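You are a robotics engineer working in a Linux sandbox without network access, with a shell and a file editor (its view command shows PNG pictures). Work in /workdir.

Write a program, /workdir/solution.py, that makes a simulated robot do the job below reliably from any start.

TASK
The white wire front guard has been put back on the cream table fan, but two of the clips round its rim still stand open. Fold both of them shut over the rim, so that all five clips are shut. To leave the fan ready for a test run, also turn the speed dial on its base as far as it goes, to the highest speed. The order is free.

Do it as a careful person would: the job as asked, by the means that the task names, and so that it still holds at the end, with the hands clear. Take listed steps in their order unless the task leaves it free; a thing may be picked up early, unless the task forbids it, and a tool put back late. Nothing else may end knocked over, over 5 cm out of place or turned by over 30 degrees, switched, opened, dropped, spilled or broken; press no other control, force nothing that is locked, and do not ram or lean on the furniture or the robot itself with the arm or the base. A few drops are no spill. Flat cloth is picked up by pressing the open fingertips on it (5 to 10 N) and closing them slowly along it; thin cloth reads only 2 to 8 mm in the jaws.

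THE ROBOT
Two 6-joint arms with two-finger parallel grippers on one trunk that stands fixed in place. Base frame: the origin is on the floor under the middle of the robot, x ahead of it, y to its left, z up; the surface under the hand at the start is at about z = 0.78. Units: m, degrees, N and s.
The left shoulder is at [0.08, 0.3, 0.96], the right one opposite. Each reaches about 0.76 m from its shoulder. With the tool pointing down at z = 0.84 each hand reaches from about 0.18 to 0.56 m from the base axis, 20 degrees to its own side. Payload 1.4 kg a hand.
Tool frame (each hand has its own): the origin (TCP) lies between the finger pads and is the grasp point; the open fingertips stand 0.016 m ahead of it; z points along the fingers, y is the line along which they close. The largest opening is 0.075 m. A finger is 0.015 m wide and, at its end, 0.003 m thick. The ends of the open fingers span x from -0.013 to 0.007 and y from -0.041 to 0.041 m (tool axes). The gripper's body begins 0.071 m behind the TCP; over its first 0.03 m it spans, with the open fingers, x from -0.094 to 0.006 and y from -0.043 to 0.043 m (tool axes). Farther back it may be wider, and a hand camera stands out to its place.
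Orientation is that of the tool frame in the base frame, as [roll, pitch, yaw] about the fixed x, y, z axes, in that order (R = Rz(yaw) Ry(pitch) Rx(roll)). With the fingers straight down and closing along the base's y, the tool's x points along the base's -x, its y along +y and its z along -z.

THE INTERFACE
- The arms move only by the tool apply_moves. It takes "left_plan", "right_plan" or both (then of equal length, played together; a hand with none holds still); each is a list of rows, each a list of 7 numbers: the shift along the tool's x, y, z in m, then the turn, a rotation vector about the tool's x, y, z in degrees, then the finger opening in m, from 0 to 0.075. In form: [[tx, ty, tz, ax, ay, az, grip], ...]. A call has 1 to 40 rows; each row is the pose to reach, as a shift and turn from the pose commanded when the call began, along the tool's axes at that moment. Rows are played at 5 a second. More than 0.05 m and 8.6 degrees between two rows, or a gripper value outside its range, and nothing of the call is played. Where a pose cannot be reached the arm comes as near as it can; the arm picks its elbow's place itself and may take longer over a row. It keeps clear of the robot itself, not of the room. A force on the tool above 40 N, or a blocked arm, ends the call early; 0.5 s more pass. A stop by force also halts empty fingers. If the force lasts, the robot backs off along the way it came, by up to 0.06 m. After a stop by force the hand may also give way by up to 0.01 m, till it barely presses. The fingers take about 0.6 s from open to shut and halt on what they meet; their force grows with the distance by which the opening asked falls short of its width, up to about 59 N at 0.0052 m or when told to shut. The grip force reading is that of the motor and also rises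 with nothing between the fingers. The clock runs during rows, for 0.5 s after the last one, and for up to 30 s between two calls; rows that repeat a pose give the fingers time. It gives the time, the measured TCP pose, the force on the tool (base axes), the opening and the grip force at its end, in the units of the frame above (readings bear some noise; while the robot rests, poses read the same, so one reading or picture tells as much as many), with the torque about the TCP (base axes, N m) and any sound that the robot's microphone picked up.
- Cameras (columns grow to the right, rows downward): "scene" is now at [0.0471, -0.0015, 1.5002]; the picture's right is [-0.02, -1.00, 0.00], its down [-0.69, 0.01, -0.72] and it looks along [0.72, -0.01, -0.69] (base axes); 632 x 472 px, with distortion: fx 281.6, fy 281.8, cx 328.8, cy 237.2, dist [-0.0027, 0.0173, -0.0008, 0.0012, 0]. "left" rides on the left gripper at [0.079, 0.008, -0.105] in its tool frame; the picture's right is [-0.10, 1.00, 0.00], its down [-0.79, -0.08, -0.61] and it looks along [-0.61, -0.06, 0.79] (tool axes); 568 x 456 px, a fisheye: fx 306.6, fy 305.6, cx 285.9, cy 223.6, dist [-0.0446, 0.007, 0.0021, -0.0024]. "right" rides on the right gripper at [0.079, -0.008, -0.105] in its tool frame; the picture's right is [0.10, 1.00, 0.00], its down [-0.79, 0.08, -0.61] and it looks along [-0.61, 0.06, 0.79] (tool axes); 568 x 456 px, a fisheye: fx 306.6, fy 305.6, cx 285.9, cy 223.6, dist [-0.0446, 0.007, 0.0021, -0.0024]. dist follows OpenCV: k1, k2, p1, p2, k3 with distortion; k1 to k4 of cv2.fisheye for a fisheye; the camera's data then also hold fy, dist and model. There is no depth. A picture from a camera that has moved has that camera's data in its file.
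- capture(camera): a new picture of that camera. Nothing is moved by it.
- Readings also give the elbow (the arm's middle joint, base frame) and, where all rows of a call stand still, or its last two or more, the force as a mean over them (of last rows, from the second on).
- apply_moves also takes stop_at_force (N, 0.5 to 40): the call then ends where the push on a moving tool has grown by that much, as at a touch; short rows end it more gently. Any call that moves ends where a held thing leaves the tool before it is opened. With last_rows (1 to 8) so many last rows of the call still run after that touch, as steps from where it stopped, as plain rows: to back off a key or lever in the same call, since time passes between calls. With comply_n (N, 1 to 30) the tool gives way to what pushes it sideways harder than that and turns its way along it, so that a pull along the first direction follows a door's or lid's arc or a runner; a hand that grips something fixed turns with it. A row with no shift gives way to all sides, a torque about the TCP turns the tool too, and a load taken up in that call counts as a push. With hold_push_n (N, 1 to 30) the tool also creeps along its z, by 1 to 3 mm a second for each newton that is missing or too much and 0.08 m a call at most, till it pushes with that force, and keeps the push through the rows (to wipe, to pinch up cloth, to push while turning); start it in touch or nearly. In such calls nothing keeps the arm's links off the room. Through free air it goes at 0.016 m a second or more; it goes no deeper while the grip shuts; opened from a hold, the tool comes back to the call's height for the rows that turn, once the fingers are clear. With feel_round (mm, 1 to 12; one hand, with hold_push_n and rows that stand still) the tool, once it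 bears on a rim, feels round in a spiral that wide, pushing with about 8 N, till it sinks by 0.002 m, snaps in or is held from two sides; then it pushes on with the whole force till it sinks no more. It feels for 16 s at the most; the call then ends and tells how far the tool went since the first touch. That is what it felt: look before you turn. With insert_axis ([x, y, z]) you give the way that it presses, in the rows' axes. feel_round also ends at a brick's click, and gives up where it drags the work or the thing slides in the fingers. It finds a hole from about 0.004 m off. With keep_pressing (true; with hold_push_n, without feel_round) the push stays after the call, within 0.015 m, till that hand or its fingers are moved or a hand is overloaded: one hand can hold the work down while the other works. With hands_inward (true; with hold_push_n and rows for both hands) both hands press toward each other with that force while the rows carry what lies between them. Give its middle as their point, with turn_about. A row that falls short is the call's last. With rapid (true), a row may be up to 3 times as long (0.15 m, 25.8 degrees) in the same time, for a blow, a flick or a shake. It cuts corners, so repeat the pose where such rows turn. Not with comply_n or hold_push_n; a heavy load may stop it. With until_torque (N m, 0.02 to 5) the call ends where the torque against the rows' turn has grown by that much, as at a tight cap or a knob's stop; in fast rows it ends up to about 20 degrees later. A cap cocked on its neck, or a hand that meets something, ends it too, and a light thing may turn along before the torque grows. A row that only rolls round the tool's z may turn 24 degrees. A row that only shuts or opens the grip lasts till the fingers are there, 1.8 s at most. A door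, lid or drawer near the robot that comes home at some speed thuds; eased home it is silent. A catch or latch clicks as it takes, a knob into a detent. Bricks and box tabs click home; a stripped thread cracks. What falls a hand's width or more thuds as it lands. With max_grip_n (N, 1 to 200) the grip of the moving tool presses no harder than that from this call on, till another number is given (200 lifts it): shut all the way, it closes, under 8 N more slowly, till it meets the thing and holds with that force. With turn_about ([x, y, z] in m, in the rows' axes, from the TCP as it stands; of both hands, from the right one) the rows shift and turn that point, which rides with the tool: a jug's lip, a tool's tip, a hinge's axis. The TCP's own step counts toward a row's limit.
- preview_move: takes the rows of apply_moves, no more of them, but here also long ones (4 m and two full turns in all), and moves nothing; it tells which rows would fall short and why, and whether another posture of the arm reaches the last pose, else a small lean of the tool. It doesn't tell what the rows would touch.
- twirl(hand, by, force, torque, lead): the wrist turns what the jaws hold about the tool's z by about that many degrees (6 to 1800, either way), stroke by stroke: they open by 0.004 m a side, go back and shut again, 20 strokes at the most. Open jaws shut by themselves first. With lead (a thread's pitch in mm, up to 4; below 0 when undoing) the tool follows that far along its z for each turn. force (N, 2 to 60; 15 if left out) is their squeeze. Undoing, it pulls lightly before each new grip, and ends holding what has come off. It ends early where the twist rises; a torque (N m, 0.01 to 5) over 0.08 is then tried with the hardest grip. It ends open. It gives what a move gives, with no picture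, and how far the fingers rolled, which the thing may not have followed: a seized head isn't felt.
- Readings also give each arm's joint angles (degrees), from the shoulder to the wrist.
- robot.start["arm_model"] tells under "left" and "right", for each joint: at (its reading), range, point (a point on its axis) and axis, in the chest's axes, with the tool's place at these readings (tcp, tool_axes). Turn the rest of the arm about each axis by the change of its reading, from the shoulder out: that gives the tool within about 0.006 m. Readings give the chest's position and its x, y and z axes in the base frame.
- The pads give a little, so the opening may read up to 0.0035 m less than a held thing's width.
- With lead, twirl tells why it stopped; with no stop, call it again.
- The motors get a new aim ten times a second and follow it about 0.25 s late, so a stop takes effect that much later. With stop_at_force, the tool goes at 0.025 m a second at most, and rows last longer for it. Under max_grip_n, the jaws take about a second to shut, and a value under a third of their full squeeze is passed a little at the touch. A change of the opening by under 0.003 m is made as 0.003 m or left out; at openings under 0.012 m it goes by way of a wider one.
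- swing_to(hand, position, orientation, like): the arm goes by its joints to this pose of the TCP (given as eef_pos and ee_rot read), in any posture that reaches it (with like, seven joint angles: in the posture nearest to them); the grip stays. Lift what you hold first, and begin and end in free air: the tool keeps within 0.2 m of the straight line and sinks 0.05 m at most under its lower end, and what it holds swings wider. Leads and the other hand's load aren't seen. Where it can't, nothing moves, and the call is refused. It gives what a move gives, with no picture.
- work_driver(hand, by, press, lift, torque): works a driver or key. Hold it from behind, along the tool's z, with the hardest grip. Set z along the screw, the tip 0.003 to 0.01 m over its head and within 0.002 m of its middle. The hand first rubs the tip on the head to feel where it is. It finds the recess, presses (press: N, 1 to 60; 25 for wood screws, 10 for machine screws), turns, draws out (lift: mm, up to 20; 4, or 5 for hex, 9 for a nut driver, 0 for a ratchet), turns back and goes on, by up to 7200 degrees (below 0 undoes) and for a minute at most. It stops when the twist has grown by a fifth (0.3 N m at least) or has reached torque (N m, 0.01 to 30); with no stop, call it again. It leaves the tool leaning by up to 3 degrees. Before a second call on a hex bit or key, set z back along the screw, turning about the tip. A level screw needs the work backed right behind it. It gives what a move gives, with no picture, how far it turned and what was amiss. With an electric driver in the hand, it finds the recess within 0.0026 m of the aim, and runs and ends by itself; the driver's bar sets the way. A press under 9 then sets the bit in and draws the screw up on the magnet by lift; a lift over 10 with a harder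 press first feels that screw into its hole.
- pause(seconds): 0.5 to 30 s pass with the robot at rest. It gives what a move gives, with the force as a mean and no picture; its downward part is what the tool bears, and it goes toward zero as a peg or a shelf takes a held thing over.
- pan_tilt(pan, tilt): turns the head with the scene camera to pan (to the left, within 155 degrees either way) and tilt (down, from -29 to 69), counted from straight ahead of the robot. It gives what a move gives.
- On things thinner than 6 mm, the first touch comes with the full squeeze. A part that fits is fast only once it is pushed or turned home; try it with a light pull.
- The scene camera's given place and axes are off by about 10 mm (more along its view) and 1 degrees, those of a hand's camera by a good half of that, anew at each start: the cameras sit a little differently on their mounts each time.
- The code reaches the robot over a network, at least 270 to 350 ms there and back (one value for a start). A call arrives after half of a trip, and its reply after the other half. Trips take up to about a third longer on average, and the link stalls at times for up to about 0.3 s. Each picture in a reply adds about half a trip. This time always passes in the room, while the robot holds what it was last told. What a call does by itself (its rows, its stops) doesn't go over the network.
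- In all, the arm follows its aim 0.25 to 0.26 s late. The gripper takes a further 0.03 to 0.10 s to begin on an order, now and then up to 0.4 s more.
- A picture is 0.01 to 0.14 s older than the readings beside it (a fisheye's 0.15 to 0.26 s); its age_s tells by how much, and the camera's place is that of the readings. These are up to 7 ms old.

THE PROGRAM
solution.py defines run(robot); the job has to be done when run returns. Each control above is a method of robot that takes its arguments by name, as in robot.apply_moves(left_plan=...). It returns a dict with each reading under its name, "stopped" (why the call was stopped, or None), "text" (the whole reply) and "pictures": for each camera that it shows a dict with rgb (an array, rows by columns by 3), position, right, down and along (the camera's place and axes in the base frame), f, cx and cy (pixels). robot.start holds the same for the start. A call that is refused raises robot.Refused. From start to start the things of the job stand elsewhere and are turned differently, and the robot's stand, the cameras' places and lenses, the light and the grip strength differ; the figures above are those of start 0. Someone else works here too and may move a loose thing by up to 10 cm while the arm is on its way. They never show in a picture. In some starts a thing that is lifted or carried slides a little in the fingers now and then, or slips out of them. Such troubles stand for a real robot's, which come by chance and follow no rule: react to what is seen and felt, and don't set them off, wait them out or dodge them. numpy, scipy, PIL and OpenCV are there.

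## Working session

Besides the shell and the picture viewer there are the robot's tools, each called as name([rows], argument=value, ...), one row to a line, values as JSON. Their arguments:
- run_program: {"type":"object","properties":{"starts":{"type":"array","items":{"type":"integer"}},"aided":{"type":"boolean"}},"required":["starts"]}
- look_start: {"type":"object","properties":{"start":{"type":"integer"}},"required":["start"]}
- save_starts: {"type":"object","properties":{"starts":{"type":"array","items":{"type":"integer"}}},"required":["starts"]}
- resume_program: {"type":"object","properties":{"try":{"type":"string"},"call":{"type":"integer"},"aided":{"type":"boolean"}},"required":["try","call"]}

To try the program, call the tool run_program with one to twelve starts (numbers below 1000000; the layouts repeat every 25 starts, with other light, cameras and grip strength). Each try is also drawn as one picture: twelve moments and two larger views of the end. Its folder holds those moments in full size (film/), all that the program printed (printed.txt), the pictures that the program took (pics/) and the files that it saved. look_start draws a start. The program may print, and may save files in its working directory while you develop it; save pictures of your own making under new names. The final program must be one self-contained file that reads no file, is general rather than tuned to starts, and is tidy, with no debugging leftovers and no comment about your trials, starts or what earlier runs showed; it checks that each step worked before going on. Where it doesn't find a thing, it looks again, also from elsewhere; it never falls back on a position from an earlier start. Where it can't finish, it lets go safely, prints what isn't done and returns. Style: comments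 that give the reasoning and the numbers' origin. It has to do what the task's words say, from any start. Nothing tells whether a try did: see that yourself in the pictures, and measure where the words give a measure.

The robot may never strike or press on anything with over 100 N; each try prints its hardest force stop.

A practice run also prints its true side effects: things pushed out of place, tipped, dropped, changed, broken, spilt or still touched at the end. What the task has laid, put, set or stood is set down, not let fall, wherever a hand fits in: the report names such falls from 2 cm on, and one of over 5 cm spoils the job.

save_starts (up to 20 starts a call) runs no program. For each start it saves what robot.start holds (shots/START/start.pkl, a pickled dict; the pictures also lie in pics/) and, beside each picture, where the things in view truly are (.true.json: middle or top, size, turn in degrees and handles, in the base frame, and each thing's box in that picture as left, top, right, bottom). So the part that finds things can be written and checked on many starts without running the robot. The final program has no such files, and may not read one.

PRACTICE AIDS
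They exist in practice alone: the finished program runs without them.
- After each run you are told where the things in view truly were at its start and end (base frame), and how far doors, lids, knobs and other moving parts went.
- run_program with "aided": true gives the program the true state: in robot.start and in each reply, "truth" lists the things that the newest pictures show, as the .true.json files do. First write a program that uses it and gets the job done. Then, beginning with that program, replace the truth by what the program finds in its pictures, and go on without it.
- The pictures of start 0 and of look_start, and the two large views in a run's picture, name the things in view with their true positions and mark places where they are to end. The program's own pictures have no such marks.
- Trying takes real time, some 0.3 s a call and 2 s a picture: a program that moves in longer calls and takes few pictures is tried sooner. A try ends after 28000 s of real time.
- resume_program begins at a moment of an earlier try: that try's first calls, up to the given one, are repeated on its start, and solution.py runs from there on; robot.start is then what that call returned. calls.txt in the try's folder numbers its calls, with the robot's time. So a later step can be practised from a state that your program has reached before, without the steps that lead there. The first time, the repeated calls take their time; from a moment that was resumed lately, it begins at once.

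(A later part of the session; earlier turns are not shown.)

```bash
cd /workdir && ls runs/013_start0 && cat runs/013_start0/trace.txt | cut -c1-130 | sed -n 1,135p
```

```text
calls.txt
film
film.png
log.pkl
pics
printed.txt
solution.py
trace.txt
mount [-3.6  4.4  3.8] 0.39
mount [-6.4 -1.5  1.1] 0.41
look 2 turn_dial R chg [ 14.4  -4.3 -11.9] 6.3 q 0.24 L=100 R=100 D=0 M=0.0 [0.511, 0.0]
look 3 turn_dial R chg [ 0.5  0.6 -0.3] 0.8 q 0.23 L=100 R=100 D=0 M=0.0 [0.511, 0.0]
SPEED 0
look 4 enter  chg [ 0.1 -5.8  1.1] 0.8 q 0.18 L=100 R=100 D=0 M=0.0 [0.511, 0.0]
   want [-68.   19.5  14.5] at [-70.3  18.4  12.3] trim [ 1.4  0.6 -1.7] F [-1.8  0.2  3. ]
look 5 enter  chg [ 1.1 -2.3  0.7] 0.5 q 0.16 L=100 R=100 D=0 M=0.0 [0.511, 0.0]
   want [-48.   19.5  14.5] at [-47.4  19.1  19.2] trim [ 1.   0.9 -4.5] F [-2.3  0.6  2.2]
look 6 enter  chg [-0.2 -0.4  0. ] 0.3 q 0.2 L=100 R=100 D=0 M=0.0 [0.511, 0.0]
   want [-30.   19.5  14.5] at [-29.2  19.1  15.9] trim [ 0.5  1.2 -5.3] F [-3.3  0.3  2.5]
look 7 enter  chg [-0.8 -0.1  0.5] 0.4 q 0.23 L=100 R=100 D=0 M=0.0 [0.511, 0.0]
   want [-18.   19.5  14.5] at [-17.8  20.4  14. ] trim [ 0.4  0.6 -5. ] F [-3.4  0.7  3.6]
look 8 enter  chg [ 0.4 -1.4 -0.7] 0.4 q 0.24 L=100 R=100 D=0 M=0.0 [0.511, 0.0]
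   want [-8.  19.5 14.5] at [-8.1 20.2 16.2] trim [ 0.5  0.2 -6. ] F [-3.   1.4  3.2]
   want [-5.5 19.3 14.5] at [-4.9 18.9 15. ] trim [ 0.5  0.2 -6.3] F [-2.9  0.8  1.3]
   want [-3.  19.2 14.5] at [-2.7 18.3 14.2] trim [ 0.5  0.2 -6.2] F [-3.6 -0.   2.9]
   want [-0.5 19.  14.5] at [-1.  17.9 14.6] trim [ 0.5  0.2 -6.2] F [-3.6  1.8  3.4]
   want [ 2.  18.8 14.5] at [-0.9 17.9 14.5] trim [ 0.5  0.2 -6.3] F [-7.4  2.   4.5]
   want [ 4.5 18.7 14.5] at [-0.3 17.8 14.3] trim [ 0.5  0.2 -6.1] F [-11.2   2.6   5.7]
   want [ 7.  18.5 14.5] at [ 4.4 17.2 14.5] trim [ 0.5  0.2 -6.1] F [-6.4  0.8  3.7]
   want [ 9.5 18.5 14.5] at [ 6.6 17.9 14.4] trim [ 0.5  0.2 -6.1] F [-9.9  2.2  5.3]
   want [-5.4 17.9 14.5] at [-6.3 20.4  9.7] trim [0.5 0.2 8.9] F [ 3.1 -1.4 -2.9] heard: click
   want [-23.4  17.9  14.5] at [-22.5  20.1  13.5] trim [0.5 0.2 9.5] F [ 3.5 -0.4 -4.1]
   want [-48.4  17.9  14.5] at [-47.3  19.3  14.6] trim [0.5 0.2 9.5] F [ 4.  -1.2 -4.2]
look 9 turn_dial R chg [-1.4  8.8 -1.6] 0.3 q 0.23 L=100 R=100 D=40 M=-0.0 [0.511, 0.0]
SPEED 1
look 10 turn_dial R chg [ -2.3 -14.3  -1.2] 3.4 q 0.2 L=100 R=100 D=40 M=-0.0 [0.511, 0.0]
look 11 turn_dial R chg [ 0.5 -0.  -0.8] 0.2 q 0.21 L=100 R=100 D=40 M=-0.0 [0.511, 0.0]
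SPEED 1
look 12 enter  chg [ 1.9  1.3 -0.4] 0.6 q 0.2 L=100 R=100 D=40 M=-0.0 [0.511, 0.0]
   want [-74.  -15.   14.5] at [-74.5 -14.6  12.2] trim [ 0.3 -0.2 -1.6] F [-2.   1.7  3.3]
look 13 enter  chg [ 0.8 -1.2  0.8] 0.2 q 0.17 L=100 R=100 D=40 M=-0.0 [0.511, 0.0]
   want [-54.  -15.   14.5] at [-53.5 -14.5  18.7] trim [-0.  -0.5 -4.1] F [-2.8 -0.4  3.2]
look 14 enter  chg [ 1.3 -2.5  0.1] 0.2 q 0.18 L=100 R=100 D=40 M=-0.0 [0.511, 0.0]
   want [-36.  -15.   14.5] at [-35.9 -15.3  16.7] trim [-0.1 -0.3 -5.4] F [-3.4 -0.5  2.5]
look 15 enter  chg [ 1.3 -1.5 -0.1] 0.1 q 0.22 L=100 R=100 D=40 M=-0.0 [0.511, 0.0]
   want [-24.  -15.   14.5] at [-24.5 -15.8  15.7] trim [ 0.2  0.1 -6.2] F [-3.4 -0.9  2.6]
look 16 enter  chg [ 0.8 -0.6 -0.3] 0.6 q 0.27 L=100 R=100 D=40 M=-0.0 [0.511, 0.0]
   want [-14.  -15.   14.5] at [-13.9 -14.8  14.3] trim [ 0.2  0.  -6. ] F [-2.6 -0.   2.7]
   want [-14.  -10.   14.5] at [-14.2  -9.6  14.2] trim [ 0.2  0.  -5.8] F [-2.8  0.1  2.7]
   want [-14.   -5.   14.5] at [-14.5  -6.9  11.7] trim [ 0.2  0.  -4.1] F [-2.  -1.2  0.9]
   want [-14.1  -0.   14.5] at [-15.   -5.6  11.8] trim [ 0.2  0.  -2.5] F [ 0.9 -0.4 -1.1]
   want [-14.3   5.   14.5] at [-15.2  -5.1  11.8] trim [ 0.2  0.  -0.8] F [-0.4 -1.1 -1.8]
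   want [-14.4  10.   14.5] at [-15.4  -4.7  11.9] trim [0.2 0.  0.7] F [ 0.6 -2.1 -2.4]
   want [-14.6  15.   14.5] at [-15.5  -4.1  11.9] trim [0.2 0.  2.2] F [ 0.2 -2.6 -1.8]
   want [-14.9  20.   14.5] at [-16.2  -3.1  12. ] trim [0.2 0.  3.7] F [ 3.7 -2.8 -3.8]
   want [-15.2  25.   14.5] at [-17.2  -2.8  11.4] trim [0.2 0.  5.6] F [ 2.5 -3.9 -3.6]
   want [-15.5  30.   14.5] at [-17.8  -2.2  10.5] trim [0.2 0.  8. ] F [ 1.2 -3.8 -3.1]
   want [-15.9  35.   14.5] at [-18.5  -2.   12.6] trim [0.2 0.  9.1] F [ 1.7 -4.9 -2.7]
   want [-16.3  39.9  14.5] at [-19.3   9.1  13.6] trim [0.2 0.  9.7] F [ 1.2 -4.1 -3.7]
   want [-31.3   9.1  14.5] at [-32.2  10.7  24.2] trim [ 0.2  0.  13.8] F [ 4.2  0.8 -3.9]
   want [-49.3   9.1  14.5] at [-49.    9.5  19.8] trim [ 0.2  0.  10.7] F [ 3.3  0.1 -3.4]
   want [-74.3   9.1  14.5] at [-74.    8.1  16.4] trim [0.2 0.  9.6] F [ 2.6 -0.1 -3.9]
look 17 turn_dial R chg [-6.2  7.9 -1.7] 1.1 q 0.22 L=100 R=100 D=40 M=0.0 [0.511, 0.0]
SPEED 1
look 18 enter  chg [ 1.7 -1.7  0.8] 0.5 q 0.2 L=100 R=100 D=40 M=0.0 [0.511, 0.0]
   want [-74.  -15.   14.5] at [-75.8 -14.6  13.1] trim [ 1.1 -0.2 -2.1] F [-1.4 -0.9  2.1]
look 19 enter  chg [ 1.6 -1.1  0.6] 0.2 q 0.17 L=100 R=100 D=40 M=0.0 [0.511, 0.0]
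   want [-54.  -15.   14.5] at [-53.2 -14.2  18.8] trim [ 0.6 -0.7 -4.7] F [-3.3 -1.2  2.7]
look 20 enter  chg [ 0.8 -2.2  0.5] 0.3 q 0.18 L=100 R=100 D=40 M=0.0 [0.511, 0.0]
   want [-36.  -15.   14.5] at [-35.  -15.2  15.5] trim [ 0.  -0.6 -5.3] F [-2.8 -0.7  2.4]
look 21 enter  chg [ 0.7 -2.6  0.4] 0.1 q 0.23 L=100 R=100 D=40 M=0.0 [0.511, 0.0]
   want [-24.  -15.   14.5] at [-23.2 -15.9  16. ] trim [-0.4 -0.1 -6.3] F [-2.7 -0.4  2.2]
look 22 enter  chg [ 0.9 -0.8 -0.3] 0.2 q 0.28 L=100 R=100 D=40 M=0.0 [0.511, 0.0]
   want [-14.  -15.   14.5] at [-14.1 -15.2  14.7] trim [-0.4  0.  -6.4] F [-3.6 -1.   2. ]
   want [-14.  -10.   14.5] at [-14.1 -11.4  14.3] trim [-0.4  0.  -6.3] F [-2.3 -0.   2.4]
   want [-14.1  -5.   14.5] at [-14.5  -7.4  13.3] trim [-0.4  0.  -5.5] F [-3.  -1.5  2.2]
   want [-14.1  -0.   14.5] at [-14.7  -6.7  13.5] trim [-0.4  0.  -4.9] F [-2.3 -1.1  1.1]
   want [-14.3   5.   14.5] at [-15.   -6.   13.6] trim [-0.4  0.  -4.4] F [-0.5 -1.1  0.3]
   want [-14.4  10.   14.5] at [-15.5  -5.3  13.6] trim [-0.4  0.  -3.8] F [-1.  -1.5  0.8]
   want [-14.6  15.   14.5] at [-16.   -4.5  13.7] trim [-0.4  0.  -3.3] F [ 1.5 -3.3 -2.2]
   want [-14.9  20.   14.5] at [-16.2  -4.2  13.8] trim [-0.4  0.  -2.9] F [-0.1 -3.4 -1.3]
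   want [-15.2  25.   14.5] at [-16.5  -3.3  13.8] trim [-0.4  0.  -2.4] F [ 2.5 -3.7  0. ]
   want [-15.5  30.   14.5] at [-16.8  -2.8  13.9] trim [-0.4  0.  -2. ] F [ 1.8 -3.6 -3.6]
   want [-15.9  35.   14.5] at [-18.6  -1.9  11.1] trim [-0.4  0.   0. ] F [ 1. -6. -3.]
   want [-16.3  39.9  14.5] at [-20.1  34.2   7.3] trim [-0.4  0.   4.3] F [ 0.4  0.7 -1.8]
   want [-32.1  34.2  14.5] at [-32.6  32.9  19.7] trim [-0.4  0.  11.2] F [ 2.7  0.2 -3.1]
   want [-50.1  34.2  14.5] at [-51.9  32.1  15.8] trim [-0.4  0.  10.4] F [ 2.8 -0.3 -3.3]
   want [-75.1  34.2  14.5] at [-76.2  32.7  17. ] trim [-0.4  0.   8.9] F [ 2.3 -0.2 -3. ]
look 23 turn_dial R chg [-5.5  7.7 -1.4] 0.8 q 0.22 L=100 R=100 D=40 M=0.0 [0.511, 0.0]
SPEED 1
look 24 enter  chg [ 1.9 -1.4  0.6] 0.6 q 0.21 L=100 R=100 D=40 M=0.0 [0.511, 0.0]
   want [-74.  -15.   14.5] at [-75.6 -14.8  12.5] trim [ 1.  -0.1 -1.8] F [-4.1  0.3  5.9]
look 25 enter  chg [ 1.  -1.6  0.6] 0.3 q 0.17 L=100 R=100 D=40 M=0.0 [0.511, 0.0]
   want [-54.  -15.   14.5] at [-53.6 -14.2  18.9] trim [ 0.7 -0.6 -4.4] F [-2.8  0.3  3.3]
look 26 enter  chg [ 0.5 -2.   0.5] 0.2 q 0.18 L=100 R=100 D=40 M=0.0 [0.511, 0.0]
   want [-36.  -15.   14.5] at [-36.1 -14.8  17.6] trim [ 0.8 -0.8 -6.3] F [-3.1  0.1  2.8]
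look 27 enter  chg [ 0.9 -1.1 -0.2] 0.3 q 0.21 L=100 R=100 D=40 M=0.0 [0.511, 0.0]
   want [-24.  -15.   14.5] at [-24.1 -15.6  14.2] trim [ 0.8 -0.4 -6.1] F [-3.8 -0.1  2.6]
look 28 enter  chg [ 0.4 -0.6 -0.1] 0.3 q 0.27 L=100 R=100 D=40 M=0.0 [0.511, 0.0]
   want [-14.  -15.   14.5] at [-13.6 -15.5  15.5] trim [ 0.6 -0.1 -6.7] F [-3.8 -1.5  2.6]
   want [-14.  -10.   14.5] at [-13.7 -11.2  14.4] trim [ 0.6 -0.1 -6.6] F [-2.8 -0.6  1.6]
   want [-14.   -5.   14.5] at [-13.9  -7.1  13.8] trim [ 0.6 -0.1 -6.2] F [-5.1 -0.5  4.3]
   want [-14.1  -0.   14.5] at [-14.   -6.2  14.2] trim [ 0.6 -0.1 -6. ] F [-3.5 -0.2  2.6]
   want [-14.2   5.   14.5] at [-14.2  -5.9  14.2] trim [ 0.6 -0.1 -5.8] F [-3.3 -2.7  2.2]
   want [-14.4  10.   14.5] at [-14.5  -5.4  14.5] trim [ 0.6 -0.1 -5.8] F [-0.7 -2.   1.5]
   want [-14.6  15.   14.5] at [-14.5  -4.6  14.4] trim [ 0.6 -0.1 -5.7] F [-2.1 -2.9  0.6]
   want [-14.8  20.   14.5] at [-15.1  -4.   14.5] trim [ 0.6 -0.1 -5.8] F [-1.1 -3.7  1.3]
   want [-15.1  25.   14.5] at [-15.1  -3.4  14.4] trim [ 0.6 -0.1 -5.7] F [-1.6 -4.2  2.6]
   want [-15.4  30.   14.5] at [-15.7  -2.6  14.7] trim [ 0.6 -0.1 -5.9] F [-2.4 -3.8  1.3]
   want [-15.8  35.   14.5] at [-16.   -2.   14.7] trim [ 0.6 -0.1 -6. ] F [-2.2 -5.6  1.2]
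   want [-16.2  39.9  14.5] at [-16.6  -1.2  14.6] trim [ 0.6 -0.1 -6.1] F [-3.2 -6.2  2.1]
   want [-16.6  44.9  14.5] at [-16.7  -0.8  14.6] trim [ 0.6 -0.1 -6.1] F [-3.5 -6.6  2.2]
   want [-17.1  49.9  14.5] at [-16.9  25.4  14.6] trim [ 0.6 -0.1 -6.2] F [-3.2 -1.8  2.8] heard: click
   want [-28.9  25.4  14.5] at [-29.   25.4  11. ] trim [ 0.6 -0.1  8.3] F [ 3.3 -0.5 -3.1]
   want [-46.9  25.4  14.5] at [-47.   23.6  13.8] trim [ 0.6 -0.1  8.7] F [ 2.5 -0.1 -4. ]
   want [-71.9  25.4  14.5] at [-72.7  24.6  15.1] trim [ 0.6 -0.1  8.4] F [ 1.7 -1.1 -1.9]
look 29 turn_dial R chg [-4.7  7.2 -1.5] 0.9 q 0.21 L=100 R=100 D=80 M=0.0 [0.511, 0.0]
SPEED 2
look 30 enter  chg [ 3.9 -3.5  0.8] 0.3 q 0.22 L=100 R=100 D=80 M=0.0 [0.511, 0.0]
   want [-83.   10.   14.5] at [-83.9   8.9  12.4] trim [ 0.5  0.7 -1.7] F [-2.3 -1.1  2.9]
look 31 enter  chg [ 1.3 -1.3  0.7] 0.4 q 0.2 L=100 R=100 D=80 M=0.0 [0.511, 0.0]
   want [-63.   10.   14.5] at [-62.8  10.4  18. ] trim [ 0.4  0.4 -3.9] F [-4.5 -0.6  3.9]
look 32 enter  chg [ 0.8 -0.8  0.2] 0.3 q 0.21 L=100 R=100 D=80 M=0.0 [0.511, 0.0]
   want [-45.   10.   14.5] at [-44.8  10.4  16.5] trim [ 0.3  0.2 -5.1] F [-2.7  0.1  2.6]
look 33 enter  chg [-0.1 -0.5  0.2] 0.3 q 0.22 L=100 R=100 D=80 M=0.0 [0.511, 0.0]
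   want [-33.   10.   14.5] at [-32.9  10.7  15.5] trim [ 0.3 -0.2 -5.7] F [-2.8 -0.2  3.1]
look 34 enter  chg [-0.3 -0.2 -0. ] 0.3 q 0.22 L=100 R=100 D=80 M=0.0 [0.511, 0.0]
   want [-23.   10.   14.5] at [-23.7  10.7  14.8] trim [ 0.7 -0.6 -5.9] F [-2.9 -0.6  2.7]
   want [-20.5  10.3  14.5] at [-20.5  10.8  15.4] trim [ 0.7 -0.6 -6.5] F [-4.6 -0.4  4.1]
   want [-18.   10.6  14.5] at [-17.9  11.5  14.9] trim [ 0.7 -0.6 -6.7] F [-4.3 -0.2  1.3]
   want [-15.5  10.9  14.5] at [-15.6  11.6  14.4] trim [ 0.7 -0.6 -6.7] F [-5.1 -0.6  4.2]
   want [-13.   12.6  14.5] at [-15.6  11.9  14.3] trim [ 0.7 -0.6 -6.6] F [-8.6 -0.3  5.1]
   want [-10.5  14.6  14.5] at [-15.2  11.9  14.1] trim [ 0.7 -0.6 -6.3] F [-13.1   0.5   6.2]
   want [-8.  15.8 14.5] at [-9.8 16.4 14.4] trim [ 0.7 -0.6 -6.3] F [-6.5  0.2  2.5]
   want [-5.5 16.9 14.5] at [-5.  18.  14.7] trim [ 0.7 -0.6 -6.4] F [-3.2 -0.6  2.9] heard: click
   want [-3.  17.5 14.5] at [-4.6 17.9 14.4] trim [ 0.7 -0.6 -6.3] F [-8.6  0.2  5. ]
   want [-16.6  17.9  14.5] at [-16.2  17.7  12.5] trim [ 0.7 -0.6  7.5] F [ 2.6  1.5 -2.9]
   want [-34.6  17.9  14.5] at [-34.9  16.9  11.9] trim [ 0.7 -0.6  9.1] F [-1.  -0.3 -0.3]
   want [-59.6  17.9  14.5] at [-60.1  17.5  14.6] trim [ 0.7 -0.6  9. ] F [ 2.3 -0.  -3.5]
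look 35 turn_dial R chg [-5.9  5.9 -1.9] 1.3 q 0.23 L=100 R=100 D=120 M=0.0 [0.511, 0.0]
SPEED 3
look 36 shut_clip R chg [-6.4  5.1  1.5] 0.4 q 0.2 L=100 R=100 D=120 M=0.0 [0.511, 0.0]
look 37 shut_clip R chg [-3.3 -2.1  2.1] 2.0 q 0.24 L=100 R=100 D=120 M=0.0 [0.511, 0.0]
```

```bash
cd /workdir && cat main.py
```

```text
"""Turn the table fan's dial to its top speed and fold its two open guard clips shut.

The head camera finds the fan roughly. From then on each hand measures its own
place against the fan, by matching the fan's rings to the edges in its camera's
picture. All the work is done with shut fingertips: the guard hangs too low
over the dial for the gripper to grasp it.

Fan frame: origin in the middle of the guard's rim, x backward along the rotor's
axis, y to the robot's left, z up. Lengths are in m and angles in degrees.
The fan's and the fingers' dimensions were measured from camera pictures.
"""
import cv2
import numpy as np
from scipy.spatial.transform import Rotation

MM = 0.001
X, Y, Z = np.eye(3)

HUB_HEIGHT = 0.78 + 0.29        # the table's top, and the rotor's axis over it
RIM_RADIUS = 0.1724
CLIP_ELEVATION = 18             # five clips 72 degrees apart, one of them on top
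DIAL = np.array([0.073, 0, -0.25])    # the dial's axis, on top of the base
RIB_END, RIB_SIDE = 18 * MM, 4 * MM   # half length and half width of its rib
RIB_FOOT, RIB_TOP = 7 * MM, 18 * MM
POINTER = (60, 20, -20, -60)    # the pointer's heading at speeds 0 to 3
TOP_SPEED = len(POINTER) - 1

OPEN, SHUT = 0.075, 0.0
NIB = np.array([-2.5, 0, 16]) * MM    # middle of the shut fingertips' end, tool frame
TRIES = 4


class Trouble(Exception):
    """A step can't go on as it was planned."""


# ---------------------------------------------------------------- geometry

def unit(v):
    return v / np.linalg.norm(v, axis=-1, keepdims=True)


def turn(axis, angle):
    return Rotation.from_rotvec(axis * angle, degrees=True).as_matrix()


def turn_between(start, end):
    """The rotation vector from one orientation to another, in the first one's axes."""
    return Rotation.from_matrix(start.T @ end).as_rotvec(degrees=True)


def toward(heading):
    return turn(Z, heading) @ X


def tool_axes(heading, pitch, roll):
    """Fingers along heading and pitch (down); the camera below at roll 0, left at 90."""
    return turn(Z, heading) @ turn(Y, 90 + pitch) @ turn(Z, roll)


def camera_pose(picture):
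    u, _, vt = np.linalg.svd(np.column_stack([picture[k] for k in ("right", "down", "along")]))
    return np.array(picture["position"], float), u @ vt


def project(picture, pose, points):
    """The pixels of points seen from a camera pose, by OpenCV's two lens models."""
    x, y, z = np.moveaxis((points - pose[0]) @ pose[1], -1, 0)
    k = picture["dist"]
    if picture["model"] == "fisheye":
        r = np.hypot(x, y) + 1e-12
        t = np.arctan2(r, z)
        scale = t * np.polyval([k[3], k[2], k[1], k[0], 1], t * t) / r
        u, v = x * scale, y * scale
    else:
        x, y = x / np.maximum(z, MM), y / np.maximum(z, MM)
        r2 = x * x + y * y
        scale = np.polyval([k[4], k[1], k[0], 1], r2)
        u = x * scale + 2 * k[2] * x * y + k[3] * (r2 + 2 * x * x)
        v = y * scale + 2 * k[3] * x * y + k[2] * (r2 + 2 * y * y)
    return np.stack([picture["cx"] + picture["f"] * u, picture["cy"] + picture["fy"] * v], -1)


# ---------------------------------------------------------------- outlines
# An outline is (points, tangents, weights): where edges should show, which way
# they run and how much each counts.

def joined(outlines):
    return [np.concatenate(part) for part in zip(*outlines)]


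def line(start, end, count):
    along = (np.arange(count)[:, None] + 0.5) / count
    return start + (end - start) * along, np.tile(unit(end - start), (count, 1)), np.ones(count)


def circle(centre, radius, first, second, count):
    angle = np.linspace(0, 2 * np.pi, count, endpoint=False)[:, None]
    outward = np.cos(angle) * first + np.sin(angle) * second
    return centre + radius * outward, np.cos(angle) * second - np.sin(angle) * first, np.ones(count)


def wire_ring(eye, focal, x, radius, half_width, lean, count, depth=0.0):
    """Both silhouettes of a ring of the guard; lean is the dome's slope there."""
    points, tangents, _ = circle(x * X, radius, Y, Z, count)
    sight = unit(points - eye)
    normal = np.sin(np.radians(lean)) * (points - x * X) / radius - np.cos(np.radians(lean)) * X
    # The ribs hide the ring where the dome faces away from the eye.
    weights = np.clip(0.6 - 3 * (normal * sight).sum(1), 0, 1)
    # Blur keeps a thin wire's two edges at least 1.2 pixels from its middle.
    pixel = np.linalg.norm(points - eye, axis=1, keepdims=True) / focal
    across = unit(np.cross(tangents, sight)) * np.maximum(half_width, 1.2 * pixel)
    return joined([(points + side + depth * X * (side[:, :1] > 0), tangents, weights)
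                   for side in (across, -across)])


def fan_outline(eye, focal):
    return joined([
        wire_ring(eye, focal, 0.0, RIM_RADIUS, 2.6 * MM, 90, 120, depth=6 * MM),  # both rims
        wire_ring(eye, focal, -0.0238, 0.1639, 4.0 * MM, 80, 120),    # broad band
        wire_ring(eye, focal, -0.0319, 0.1594, 1.1 * MM, 60, 80),     # thin ring before it
        wire_ring(eye, focal, -0.0569, 0.1133, 1.2 * MM, 15, 120),    # middle ring
        circle(-0.0648 * X, 0.0437, Y, Z, 80),                        # blue badge
        circle(DIAL, 0.0354, X, Y, 100),                              # the dial's blue label
    ])


def fingers_outline(eye, focal):
    """The open fingers as their own camera sees them, in the tool frame."""
    corners = np.array([[-34.5, 37.7, -20], [-9, 37.7, 16], [4, 37.7, 16],
                        [4, 40.3, 16], [5, 44.6, -12.3], [6, 48.7, -25]]) * MM
    return joined([line(a * [1, side, 1], b * [1, side, 1], count) for side in (1, -1)
                   for a, b, count in zip(corners, corners[1:], (25, 10, 6, 25, 15))])


# ---------------------------------------------------------------- pictures

class View:
    """A picture's edges, sorted by their direction, to match outlines against."""

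    DIRECTIONS = 16
    LENS_CIRCLE = 295     # pixels; a hand camera's picture is black beyond it
    SHUT_FINGERS = np.array([(270, 175), (298, 175), (372, 290), (372, 335), (440, 335),
                             (440, 460), (135, 460), (135, 315), (185, 315), (190, 280)])

    def __init__(self, picture, hide_fingers=False):
        self.picture = picture
        self.lab = cv2.cvtColor(picture["rgb"].astype(np.float32) / 255, cv2.COLOR_RGB2Lab)
        self.usable = np.zeros(self.lab.shape[:2], np.float32)
        self.usable[2:-2, 2:-2] = 1
        if picture["model"] == "fisheye":
            row, column = np.indices(self.usable.shape)
            self.usable[np.hypot(column - picture["cx"], row - picture["cy"]) > self.LENS_CIRCLE] = 0
        if hide_fingers:
            cv2.fillPoly(self.usable, [self.SHUT_FINGERS], 0)
        slope = np.array([self._slope(np.pi * k / self.DIRECTIONS) for k in range(self.DIRECTIONS)])
        # Corners and grain answer in the crossing direction too; true edges don't.
        slope = np.maximum(slope - 0.5 * np.roll(slope, self.DIRECTIONS // 2, 0), 0)
        # Saturating at a few Lab units a pixel makes the match independent of the light.
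        self._edges = slope / (slope + 3)
        self._blurred = {}

    def _slope(self, angle):
        y, x = np.mgrid[-7:8, -7:8]
        along, across = x * np.cos(angle) + y * np.sin(angle), y * np.cos(angle) - x * np.sin(angle)
        kernel = across * np.exp(-0.5 * ((across / 0.9) ** 2 + (along / 2.5) ** 2))
        kernel = (kernel / (kernel * across).sum()).astype(np.float32)
        return np.linalg.norm(cv2.filter2D(self.lab, -1, kernel), axis=2)

    def edges(self, blur):
        """Edge strength above that of the surroundings, so that clutter scores zero."""
        def smooth(width):
            share = cv2.GaussianBlur(self.usable, (0, 0), width) + 1e-3
            return np.array([cv2.GaussianBlur(e * self.usable, (0, 0), width) for e in self._edges]) / share

        if blur not in self._blurred:
            self._blurred[blur] = (smooth(blur) - smooth(3 + 2.5 * blur)) * self.usable
        return self._blurred[blur]

    def directions(self, pose, points, tangents):
        step = project(self.picture, pose, points + 1e-4 * tangents) - project(self.picture, pose, points)
        angle = np.arctan2(step[:, 1], step[:, 0])
        return np.round(angle / np.pi * self.DIRECTIONS).astype(int) % self.DIRECTIONS


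def sample(maps, layer, pixels):
    """Bilinear values of maps[layer] at the pixels; the border stands for all beyond it."""
    _, height, width = maps.shape
    u, v = np.clip(pixels[..., 0], 0, width - 1.01), np.clip(pixels[..., 1], 0, height - 1.01)
    column, row = u.astype(np.int32), v.astype(np.int32)
    u, v, flat = u - column, v - row, maps.ravel()
    at = (layer * height + row) * width + column
    return ((flat[at] * (1 - u) + flat[at + 1] * u) * (1 - v)
            + (flat[at + width] * (1 - u) + flat[at + width + 1] * u) * v)


def align(view, outline, pose, shift, swivel, blurs, guesses=0, prior=0.0):
    """The camera pose that lays an outline on the picture's edges, and the match's quality.

    shift and swivel are the given pose's standard errors. The best of many random
    guesses are improved by random steps, on ever sharper edges. The quality is the
    mean edge strength along the outline: about 0.15 when right, 0.05 by chance.
    """
    def changed(change):
        return pose[0] + shift * change[:3], turn(change[3:], swivel) @ pose[1]

    picture, rng = view.picture, np.random.default_rng(0)
    points, tangents, weights = outline(pose[0], picture["f"])
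    pixels = project(picture, pose, points)
    half = np.array(view.usable.shape[::-1]) / 2
    seen = (weights > 0.05) & ((points - pose[0]) @ pose[1][:, 2] > 0) & (abs(pixels - half) < half + 30).all(1)
    points, pixels, weights = points[seen], pixels[seen].astype(np.float32), weights[seen]
    layer = view.directions(pose, points, tangents[seen])
    # The pixels are taken as linear in the change, which makes a guess cheap to try.
    slopes = np.array([(project(picture, changed(0.01 * e), points) - pixels) / 0.01 for e in np.eye(6)])
    angle = layer * np.pi / view.DIRECTIONS
    across = slopes[..., 1] * np.cos(angle) - slopes[..., 0] * np.sin(angle)
    sensitivity = (across * weights) @ across.T / weights.sum()
    slopes = slopes.reshape(6, -1).astype(np.float32)

    def moved(changes):
        return pixels + (changes.astype(np.float32) @ slopes).reshape(len(changes), -1, 2)

    def score(changes, blur):
        sums = [sample(view.edges(blur), layer, moved(part)) @ weights
                for part in np.array_split(changes, 1 + len(changes) // 500)]
        return np.concatenate(sums) * np.sqrt(blur) - 0.5 * prior * (changes ** 2).sum(1)

    best = np.zeros((1, 6))
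    if guesses:
        best = rng.normal(size=(guesses, 6))
        best = best[np.argsort(-score(best, blurs[0]))[:24]]
    for blur in blurs:
        scores, rows = score(best, blur), np.arange(len(best))
        for stride in blur * np.array([0.5, 0.5, 0.35, 0.35, 0.25, 0.15, 0.1]):
            # Steps are scaled to move the outline by about `stride` pixels across itself.
            spread = np.linalg.cholesky(np.linalg.inv(sensitivity / stride ** 2 + np.eye(6) / 0.3 ** 2))
            steps = best[:, None] + rng.normal(size=(len(best), max(40, 300 // len(best)), 6)) @ spread.T
            tried = score(steps.reshape(-1, 6), blur).reshape(len(best), -1)
            better = tried.max(1) > scores
            best[better] = steps[rows, tried.argmax(1)][better]
            scores = np.maximum(scores, tried.max(1))
        best = best[np.argsort(-scores)[:max(1, len(best) // 2)]]
    final = moved(best[:1])[0]
    visible = sample(view.usable[None], 0, final) @ weights
    return changed(best[0]), sample(view.edges(blurs[-1]), layer, final) @ weights / max(visible, 1)


def fan_in_scene(picture):
    """The fan's origin and axes in the base frame, or None if it doesn't stand out."""
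    view = View(picture)
    pose = camera_pose(picture)

    def scores(origins, yaw, blur):
        axes, middle = turn(Z, yaw), origins.mean(0)
        points, tangents, weights = fan_outline(axes.T @ (pose[0] - middle), picture["f"])
        points = points @ axes.T
        layer = view.directions(pose, points + middle, tangents @ axes.T)
        pixels = project(picture, pose, points + origins[:, None])
        return sample(view.edges(blur), layer, pixels) @ weights / weights.sum()

    def grid(middle, half_x, half_y, step):
        return middle + np.mgrid[-half_x:half_x:step, -half_y:half_y:step, 0:1].reshape(3, -1).T

    # All of the table that the arms reach, in steps of about 4 pixels.
    origins = grid(np.array([0.63, 0, HUB_HEIGHT]), 0.23, 0.35, 8 * MM)
    coarse = np.max([scores(origins, yaw, 2) for yaw in (-15, 0, 15)], axis=0)
    peak = origins[coarse.argmax()]
    if coarse.max() < 1.4 * coarse[np.linalg.norm(origins - peak, axis=1) > 0.05].max():
        return None
    origins, yaws = grid(peak, 0.02, 0.02, 2 * MM), np.arange(-25, 26, 2.5)
    fine = np.array([scores(origins, yaw, 1.2) for yaw in yaws])
    yaw, origin = np.unravel_index(fine.argmax(), fine.shape)
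    return origins[origin], turn(Z, yaws[yaw])


def find_fan(robot):
    """Look for the fan with the head as it stands, then with it turned other ways."""
    for head in (None, (0, 35), (20, 35), (-20, 35)):
        if head:
            robot.pan_tilt(pan=head[0], tilt=head[1])
            robot.pause(seconds=0.5)
        fan = fan_in_scene(robot.capture(camera="scene")["pictures"]["scene"])
        if fan:
            return fan
    raise Trouble("the head camera doesn't show the fan")


def dial_speed(view, pose):
    raise NotImplementedError


def clip_is_shut(view, pose, sign):
    raise NotImplementedError


# ---------------------------------------------------------------- hands

class Hand:
    """One hand, steered by the place of its shut fingertips (the nib) in the fan frame."""

    def __init__(self, robot, side):
        self.robot, self.side = robot, side
        self.sign = 1 if side == "left" else -1
        self.grip = OPEN
        self.reply = robot.pause(seconds=0.5)
        self.aim = self._pose()             # the pose last commanded, base frame
        self.trim = np.zeros(3)             # added to each aim, against the joints' friction
        self.clicked = False
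        self._calibrate()

    def _pose(self):
        axes = Rotation.from_euler("xyz", self.reply[self.side + "_ee_rot"], degrees=True).as_matrix()
        return np.array(self.reply[self.side + "_eef_pos"]), axes

    def _picture(self):
        return self.robot.capture(camera=self.side)["pictures"][self.side]

    def _calibrate(self):
        """Find where the camera truly sits on the gripper, from its view of the open fingers."""
        picture = self._picture()
        (eye, eye_axes), (tcp, axes) = camera_pose(picture), self._pose()
        self.given_mount = axes.T @ (eye - tcp), axes.T @ eye_axes
        self.mount, self.mount_quality = align(View(picture), fingers_outline, self.given_mount,
                                               5 * MM, 0.35, (3, 2, 1.2, 0.7), 5000, 0.3)

    def expect_fan(self, origin, axes):
        """Start from the head camera's rough fix; each look then corrects it."""
        self.fan_axes, self.offset, self.twist = axes, -axes.T @ origin, axes.T

    def to_fan(self, point):
        return self.fan_axes.T @ point + self.offset

    def nib(self):
        tcp, axes = self._pose()
        return self.to_fan(tcp + axes @ NIB)

    def _to_base(self, nib, axes):
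        axes = self.twist.T @ axes
        return self.fan_axes @ (nib - self.offset) - axes @ NIB, axes

    def look(self, rough=False):
        """Measure the hand's place against the fan; gives the view and the camera's pose."""
        view = View(self._picture(), hide_fingers=True)
        eye, eye_axes = camera_pose(view.picture)
        read_axes = eye_axes @ self.given_mount[1].T
        read_nib = self.to_fan(eye + read_axes @ (NIB - self.given_mount[0]))
        axes = self.twist @ read_axes
        pose = read_nib + axes @ (self.mount[0] - NIB), axes @ self.mount[1]
        if rough:
            # The head camera is good to about 15 mm, the hand's readings to 6 degrees.
            pose, _ = align(view, fan_outline, pose, 12 * MM, 3, (3, 2, 1.2), 30000, 0.5)
            pose, quality = align(view, fan_outline, pose, 4 * MM, 0.9, (1.2, 0.7))
        else:
            pose, quality = align(view, fan_outline, pose, 2 * MM, 0.6, (2, 1.2, 0.7), 2000, 1)
        self.quality = quality
        if quality < 0.07:
            raise Trouble(f"the {self.side} camera doesn't show the fan where it was")
        axes = pose[1] @ self.mount[1].T
        self.offset = self.offset + pose[0] + axes @ (NIB - self.mount[0]) - read_nib
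        self.twist = axes @ read_axes.T
        return view, pose

    def _swing(self, tcp, axes):
        orientation = Rotation.from_matrix(axes).as_euler("xyz", degrees=True)
        self.reply = self.robot.swing_to(hand=self.side, position=tcp.tolist(), orientation=orientation.tolist())
        self.aim, self.trim = (tcp, axes), np.zeros(3)

    def _play(self, tcp, axes, step):
        start, start_axes = self.aim
        shift, rotation = start_axes.T @ (tcp - start), turn_between(start_axes, axes)
        count = 1 + int(max(np.linalg.norm(shift) / step, np.linalg.norm(rotation) / 7))
        rows = [[*(shift * i / count), *(rotation * i / count), self.grip] for i in range(1, count + 1)]
        # The arm follows 0.25 s late: one more row lets it come to rest for readings and pictures.
        self.reply = self.robot.apply_moves(**{self.side + "_plan": np.array(rows + rows[-1:]).tolist()})
        self.clicked |= "click" in self.reply["text"]
        self.aim = tcp, axes
        if self.reply["stopped"]:
            self.aim, self.trim = self._pose(), np.zeros(3)
            raise Trouble(f"the {self.side} hand was stopped: {self.reply['stopped']}")

    def shut(self):
        self.grip = SHUT
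        self._play(*self.aim, step=0.03)

    def rest(self):
        """Draw back to the hand's own side, from where a swing to any view clears the guard."""
        self._swing(np.array([0.33, 0.26 * self.sign, 0.96]), tool_axes(-10 * self.sign, 55, 0))

    def swing(self, nib, axes):
        self._swing(*self._to_base(nib, axes))
        self.move(nib, axes)    # a swing can end 12 mm short

    def move(self, nib, axes, step=0.02):
        self._play(*self._to_base(nib + self.trim, axes), step)

    def steer(self, nib, axes, free=np.eye(3), step=0.01):
        """Move, and trim away what the nib then misses along the free directions."""
        self.move(nib, axes, step)
        miss = free @ (nib - self.nib())
        self.trim = np.clip(self.trim + 0.6 * miss, -0.02, 0.02)

    def reverse(self):
        """Friction holds the nib high while the arm reaches out, and as low when it draws in."""
        self.trim[2] += max(-2 * self.trim[2], 10 * MM)


# ---------------------------------------------------------------- the dial

class DialWork:
    """A hand's poses for the dial, in mm ahead, left and up from the dial's axis.

    The fingers lie nearly level with the camera outward: only so do the gripper's
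    body (86 mm thick) and the wrist's motor fit between the base and the guard,
    with 3 mm or more to spare at these headings.
    """

    HEIGHT = 14.5     # the 5 mm thick nib overlaps the rib and clears the disc under it

    def __init__(self, hand):
        self.hand = hand
        self.heading = -15 if hand.sign > 0 else 30
        self.axes = turn(Z, self.heading)
        self.level = self.pitched(8)
        self.far = self.at(-150, 15 * hand.sign, 60), self.pitched(30)

    def pitched(self, pitch):
        return tool_axes(self.heading, pitch, 90 * self.hand.sign)

    def at(self, ahead, left, up=HEIGHT):
        return DIAL + self.axes @ [ahead, left, up] * MM

    def where(self):
        return self.axes.T @ (self.hand.nib() - DIAL) / MM

    def enter(self, ahead, left):
        """Go in under the guard one way only, so that the friction's trim settles."""
        self.hand.move(self.at(-100, left, 19), self.pitched(15))
        self.hand.look()
        self.hand.trim[2] = -3 * MM
        for back in (60, 40, 22, 10):
            self.hand.steer(self.at(ahead - back, left), self.level)
            self.hand.look()
        self.hand.steer(self.at(ahead, left), self.level)

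    def leave(self):
        ahead, left, _ = self.where()
        self.hand.reverse()
        for back in (12, 30, 55):
            self.hand.steer(self.at(ahead - back, left), self.level, np.outer(Z, Z))
        self.hand.move(self.at(-100, left, 19), self.pitched(15))
        self.hand.trim[:] = 0
        self.hand.move(*self.far)

    def poke(self, ahead, left, goal):
        """Push straight on an end of the rib, along the arc given by ahead and left."""
        self.enter(ahead[0], left[0])
        for aim in np.arange(ahead[0] + 2.5, goal + 12, 2.5):
            self.hand.steer(self.at(aim, np.interp(aim, ahead, left)), self.level, np.outer(Z, Z))
            reached = self.where()[0]
            if reached > goal or aim - reached > 10:
                break

    def sweep(self):
        """Sweep the rib's near end to the left with the fingers' side."""
        self.enter(-14, -15)
        shoulder = self.hand.to_fan(np.array([0.06, 0.3 * self.hand.sign, 0]))
        arm = self.at(-14, -15) - shoulder
        for way in np.arange(5, 80, 5) * MM:
            swing = turn(Z, np.degrees(way / np.hypot(*arm[:2])))
            self.hand.steer(shoulder + swing @ arm, swing @ self.level, np.outer(Z, Z))
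            if self.where()[1] > 2:
                break

    def step_up(self, speed):
        if speed == 0:
            self.poke((-8, 7), (19.5, 18.5), 6.5)
        elif speed == 1:
            self.sweep()
        else:
            self.poke((-23, -15, -10, -4), (10, 11, 15, 17.5), -5)


def turn_dial(hand, until):
    work = DialWork(hand)
    hand.swing(*work.far)
    hand.look(rough=True)
    hand.move(*work.far)
    speed = dial_speed(*hand.look(rough=True))
    for _ in range(TRIES):
        if speed >= until:
            break
        try:
            work.step_up(speed)
        finally:
            work.leave()
        speed = dial_speed(*hand.look(rough=True))
    return speed


# ---------------------------------------------------------------- the clips

def shut_clip(hand):
    outward = turn(X, hand.sign * CLIP_ELEVATION) @ Y * hand.sign
    down = hand.sign * np.cross(outward, X)
    fingers = np.cos(np.radians(40)) * X - np.sin(np.radians(40)) * outward
    axes = np.column_stack([down, np.cross(fingers, down), fingers])

    def at(back, out):
        return back * MM * X + (RIM_RADIUS + out * MM) * outward

    far = np.array([-0.13, 0.16 * hand.sign, 0]), tool_axes(-28 * hand.sign, 40, 0)
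    hand.swing(*far)
    hand.look(rough=True)
    hand.move(at(-75, 40), axes)
    hand.look(rough=True)
    for attempt in range(TRIES):
        hand.steer(at(-55, 30), axes)
        if clip_is_shut(*hand.look(), hand.sign):
            break
        for point in ((-42, 16), (-32, 10)):
            hand.steer(at(*point), axes)
            hand.look()
        hand.steer(at(-22, 9), axes)
        hand.clicked = False
        for point in ((-15, 9), (-9, 9), (-4, 10), (1, 10), (6, 10), (9, 9), (12, 6), (14, 3), (16, 0), (18, -3), (20, -6)):
            hand.steer(at(*point), axes, np.outer(down, down))
            if hand.clicked:
                break
        hand.trim[:] = 0
        hand.move(at(0, 30), axes)
        hand.move(at(-75, 40), axes)
        hand.look(rough=True)
    hand.trim[:] = 0
    hand.move(*far)


def run(robot):
    left, right = Hand(robot, "left"), Hand(robot, "right")
    fan = find_fan(robot)
    for hand in (left, right):
        hand.expect_fan(*fan)
        hand.shut()
        hand.rest()
    turn_dial(left, 1)
    left.rest()
    turn_dial(right, 3)
    right.rest()
    for hand in (right, left):
        shut_clip(hand)
        hand.rest()
```

```bash
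cd /workdir && cat dev.py && ls && ls runs runs/013_start0 runs/013_start10
```

```text
# ======== development hooks ========
import pickle,sys
np.set_printoptions(precision=1,suppress=True,linewidth=200)
LOG=[]; TRUTH={}; OUT=[]
USE_TRUTH=True
def say(*a): OUT.append(' '.join(str(x) for x in a))
def _state():
    o=[]
    for n,k in (('second table fan guard clip','L'),('fifth table fan guard clip','R'),('table fan speed dial','D'),('table fan motor','M')):
        if n in TRUTH: o.append(f"{k}={TRUTH[n]['now']:.0f}" if k!='M' else f"M={TRUTH[n]['now']:.1f}")
    if 'table fan front guard' in TRUTH: o.append(str(TRUTH['table fan front guard']['centre'][:2]))
    return ' '.join(o)
def _picture(self):
    r=self.robot.capture(camera=self.side)
    for t in r.get('truth',[]): TRUTH[t['name']]=t
    pic=r['pictures'][self.side]
    LOG.append(dict(cam=self.side,pic=pic,tag=sys._getframe(3).f_code.co_name,truth=dict(TRUTH),read={k:v for k,v in self.reply.items() if k!='pictures'},mount=getattr(self,'mount',None)))
    return pic
Hand._picture=_picture
_look=Hand.look
def look(self,rough=False):
    o=self.offset.copy(); tw=self.twist.copy()
    try: v,pose=_look(self,rough)
    except Trouble: say('look',len(LOG)-1,'FAILED',round(self.quality,3)); raise
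    LOG[-1].update(pose=pose,rough=rough,q=self.quality,chg=self.offset-o)
    say('look',len(LOG)-1,LOG[-1]['tag'],'R' if rough else '','chg',(self.offset-o)*1000,round(np.linalg.norm(turn_between(tw,self.twist)),1),'q',round(self.quality,2),_state())
    return v,pose
Hand.look=look
_cal=Hand._calibrate
def cal(self): _cal(self); say('mount',(self.mount[0]-self.given_mount[0])*1000,round(self.mount_quality,2))
Hand._calibrate=cal
_steer=Hand.steer
def steer(self,nib,axes,*a,**k):
    _steer(self,nib,axes,*a,**k); n=self.nib(); F=np.array(self.reply[self.side+'_wrist_force'])
    if nib[2]<-0.15: B=turn(Z,-15 if self.sign>0 else 30).T; o=DIAL
    else:
        out=turn(X,self.sign*18)@Y*self.sign; B=np.array([X,out,-self.sign*np.cross(out,X)]); o=RIM_RADIUS*out
    extra=[x for x in self.reply['text'].split('\n') if not x.startswith(('left','right','clock','chest','head '))]
    say('   want',B@(nib-o)*1000,'at',B@(n-o)*1000,'trim',B@self.trim*1000,'F',B@F,*extra)
    if any('click' not in x for x in extra): print(*extra)
Hand.steer=steer
_ds,_cs=dial_speed,clip_is_shut
def dial_speed(view,pose):
    LOG[-1]['ask']='dial'
    s=round(TRUTH['table fan speed dial']['now']/40) if USE_TRUTH else _ds(view,pose)
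    say('SPEED',s); print('speed',s,end='; '); return s
def clip_is_shut(view,pose,sign):
    LOG[-1]['ask']='clip'
    s=TRUTH[('second' if sign>0 else 'fifth')+' table fan guard clip']['now']<2 if USE_TRUTH else _cs(view,pose,sign)
    say('SHUT',s); print('shut',s,end='; '); return s
_run=run
def run(robot):
    try: _run(robot)
    finally:
        pickle.dump(LOG,open('log.pkl','wb')); open('trace.txt','w').write('\n'.join(OUT)+'\n')
build.sh
cam.py
clear.py
clear2.py
clear3.py
clear4.py
ctl.py
dev.py
e1.py
e2.py
e3.py
e4.py
e5.py
e6.py
e7.py
e8.py
e9.py
fing.py
fit0.py
fit1.py
fit2.py
fit3.py
fit4.py
fit5.py
fit6.py
geo.py
kin.py
lib.py
main.py
meas.py
mont.py
ortho.py
p0.pkl
p1.pkl
p2.pkl
p3.pkl
p4.pkl
pf.pkl
pics
plan.py
plan2.py
ribv.py
runs
scn.py
shots
solution.py
start0
summ.py
unw.py
v
vis.py
wr.py
runs:
003_start1
004_start1
005_start4
006_start4
007_start1
008_start1
009_start1
010_start1
011_start4
012_start1
013_start0
013_start10

runs/013_start0:
calls.txt
film
film.png
log.pkl
pics
printed.txt
solution.py
trace.txt

runs/013_start10:
calls.txt
film
film.png
log.pkl
pics
printed.txt
solution.py
trace.txt
```

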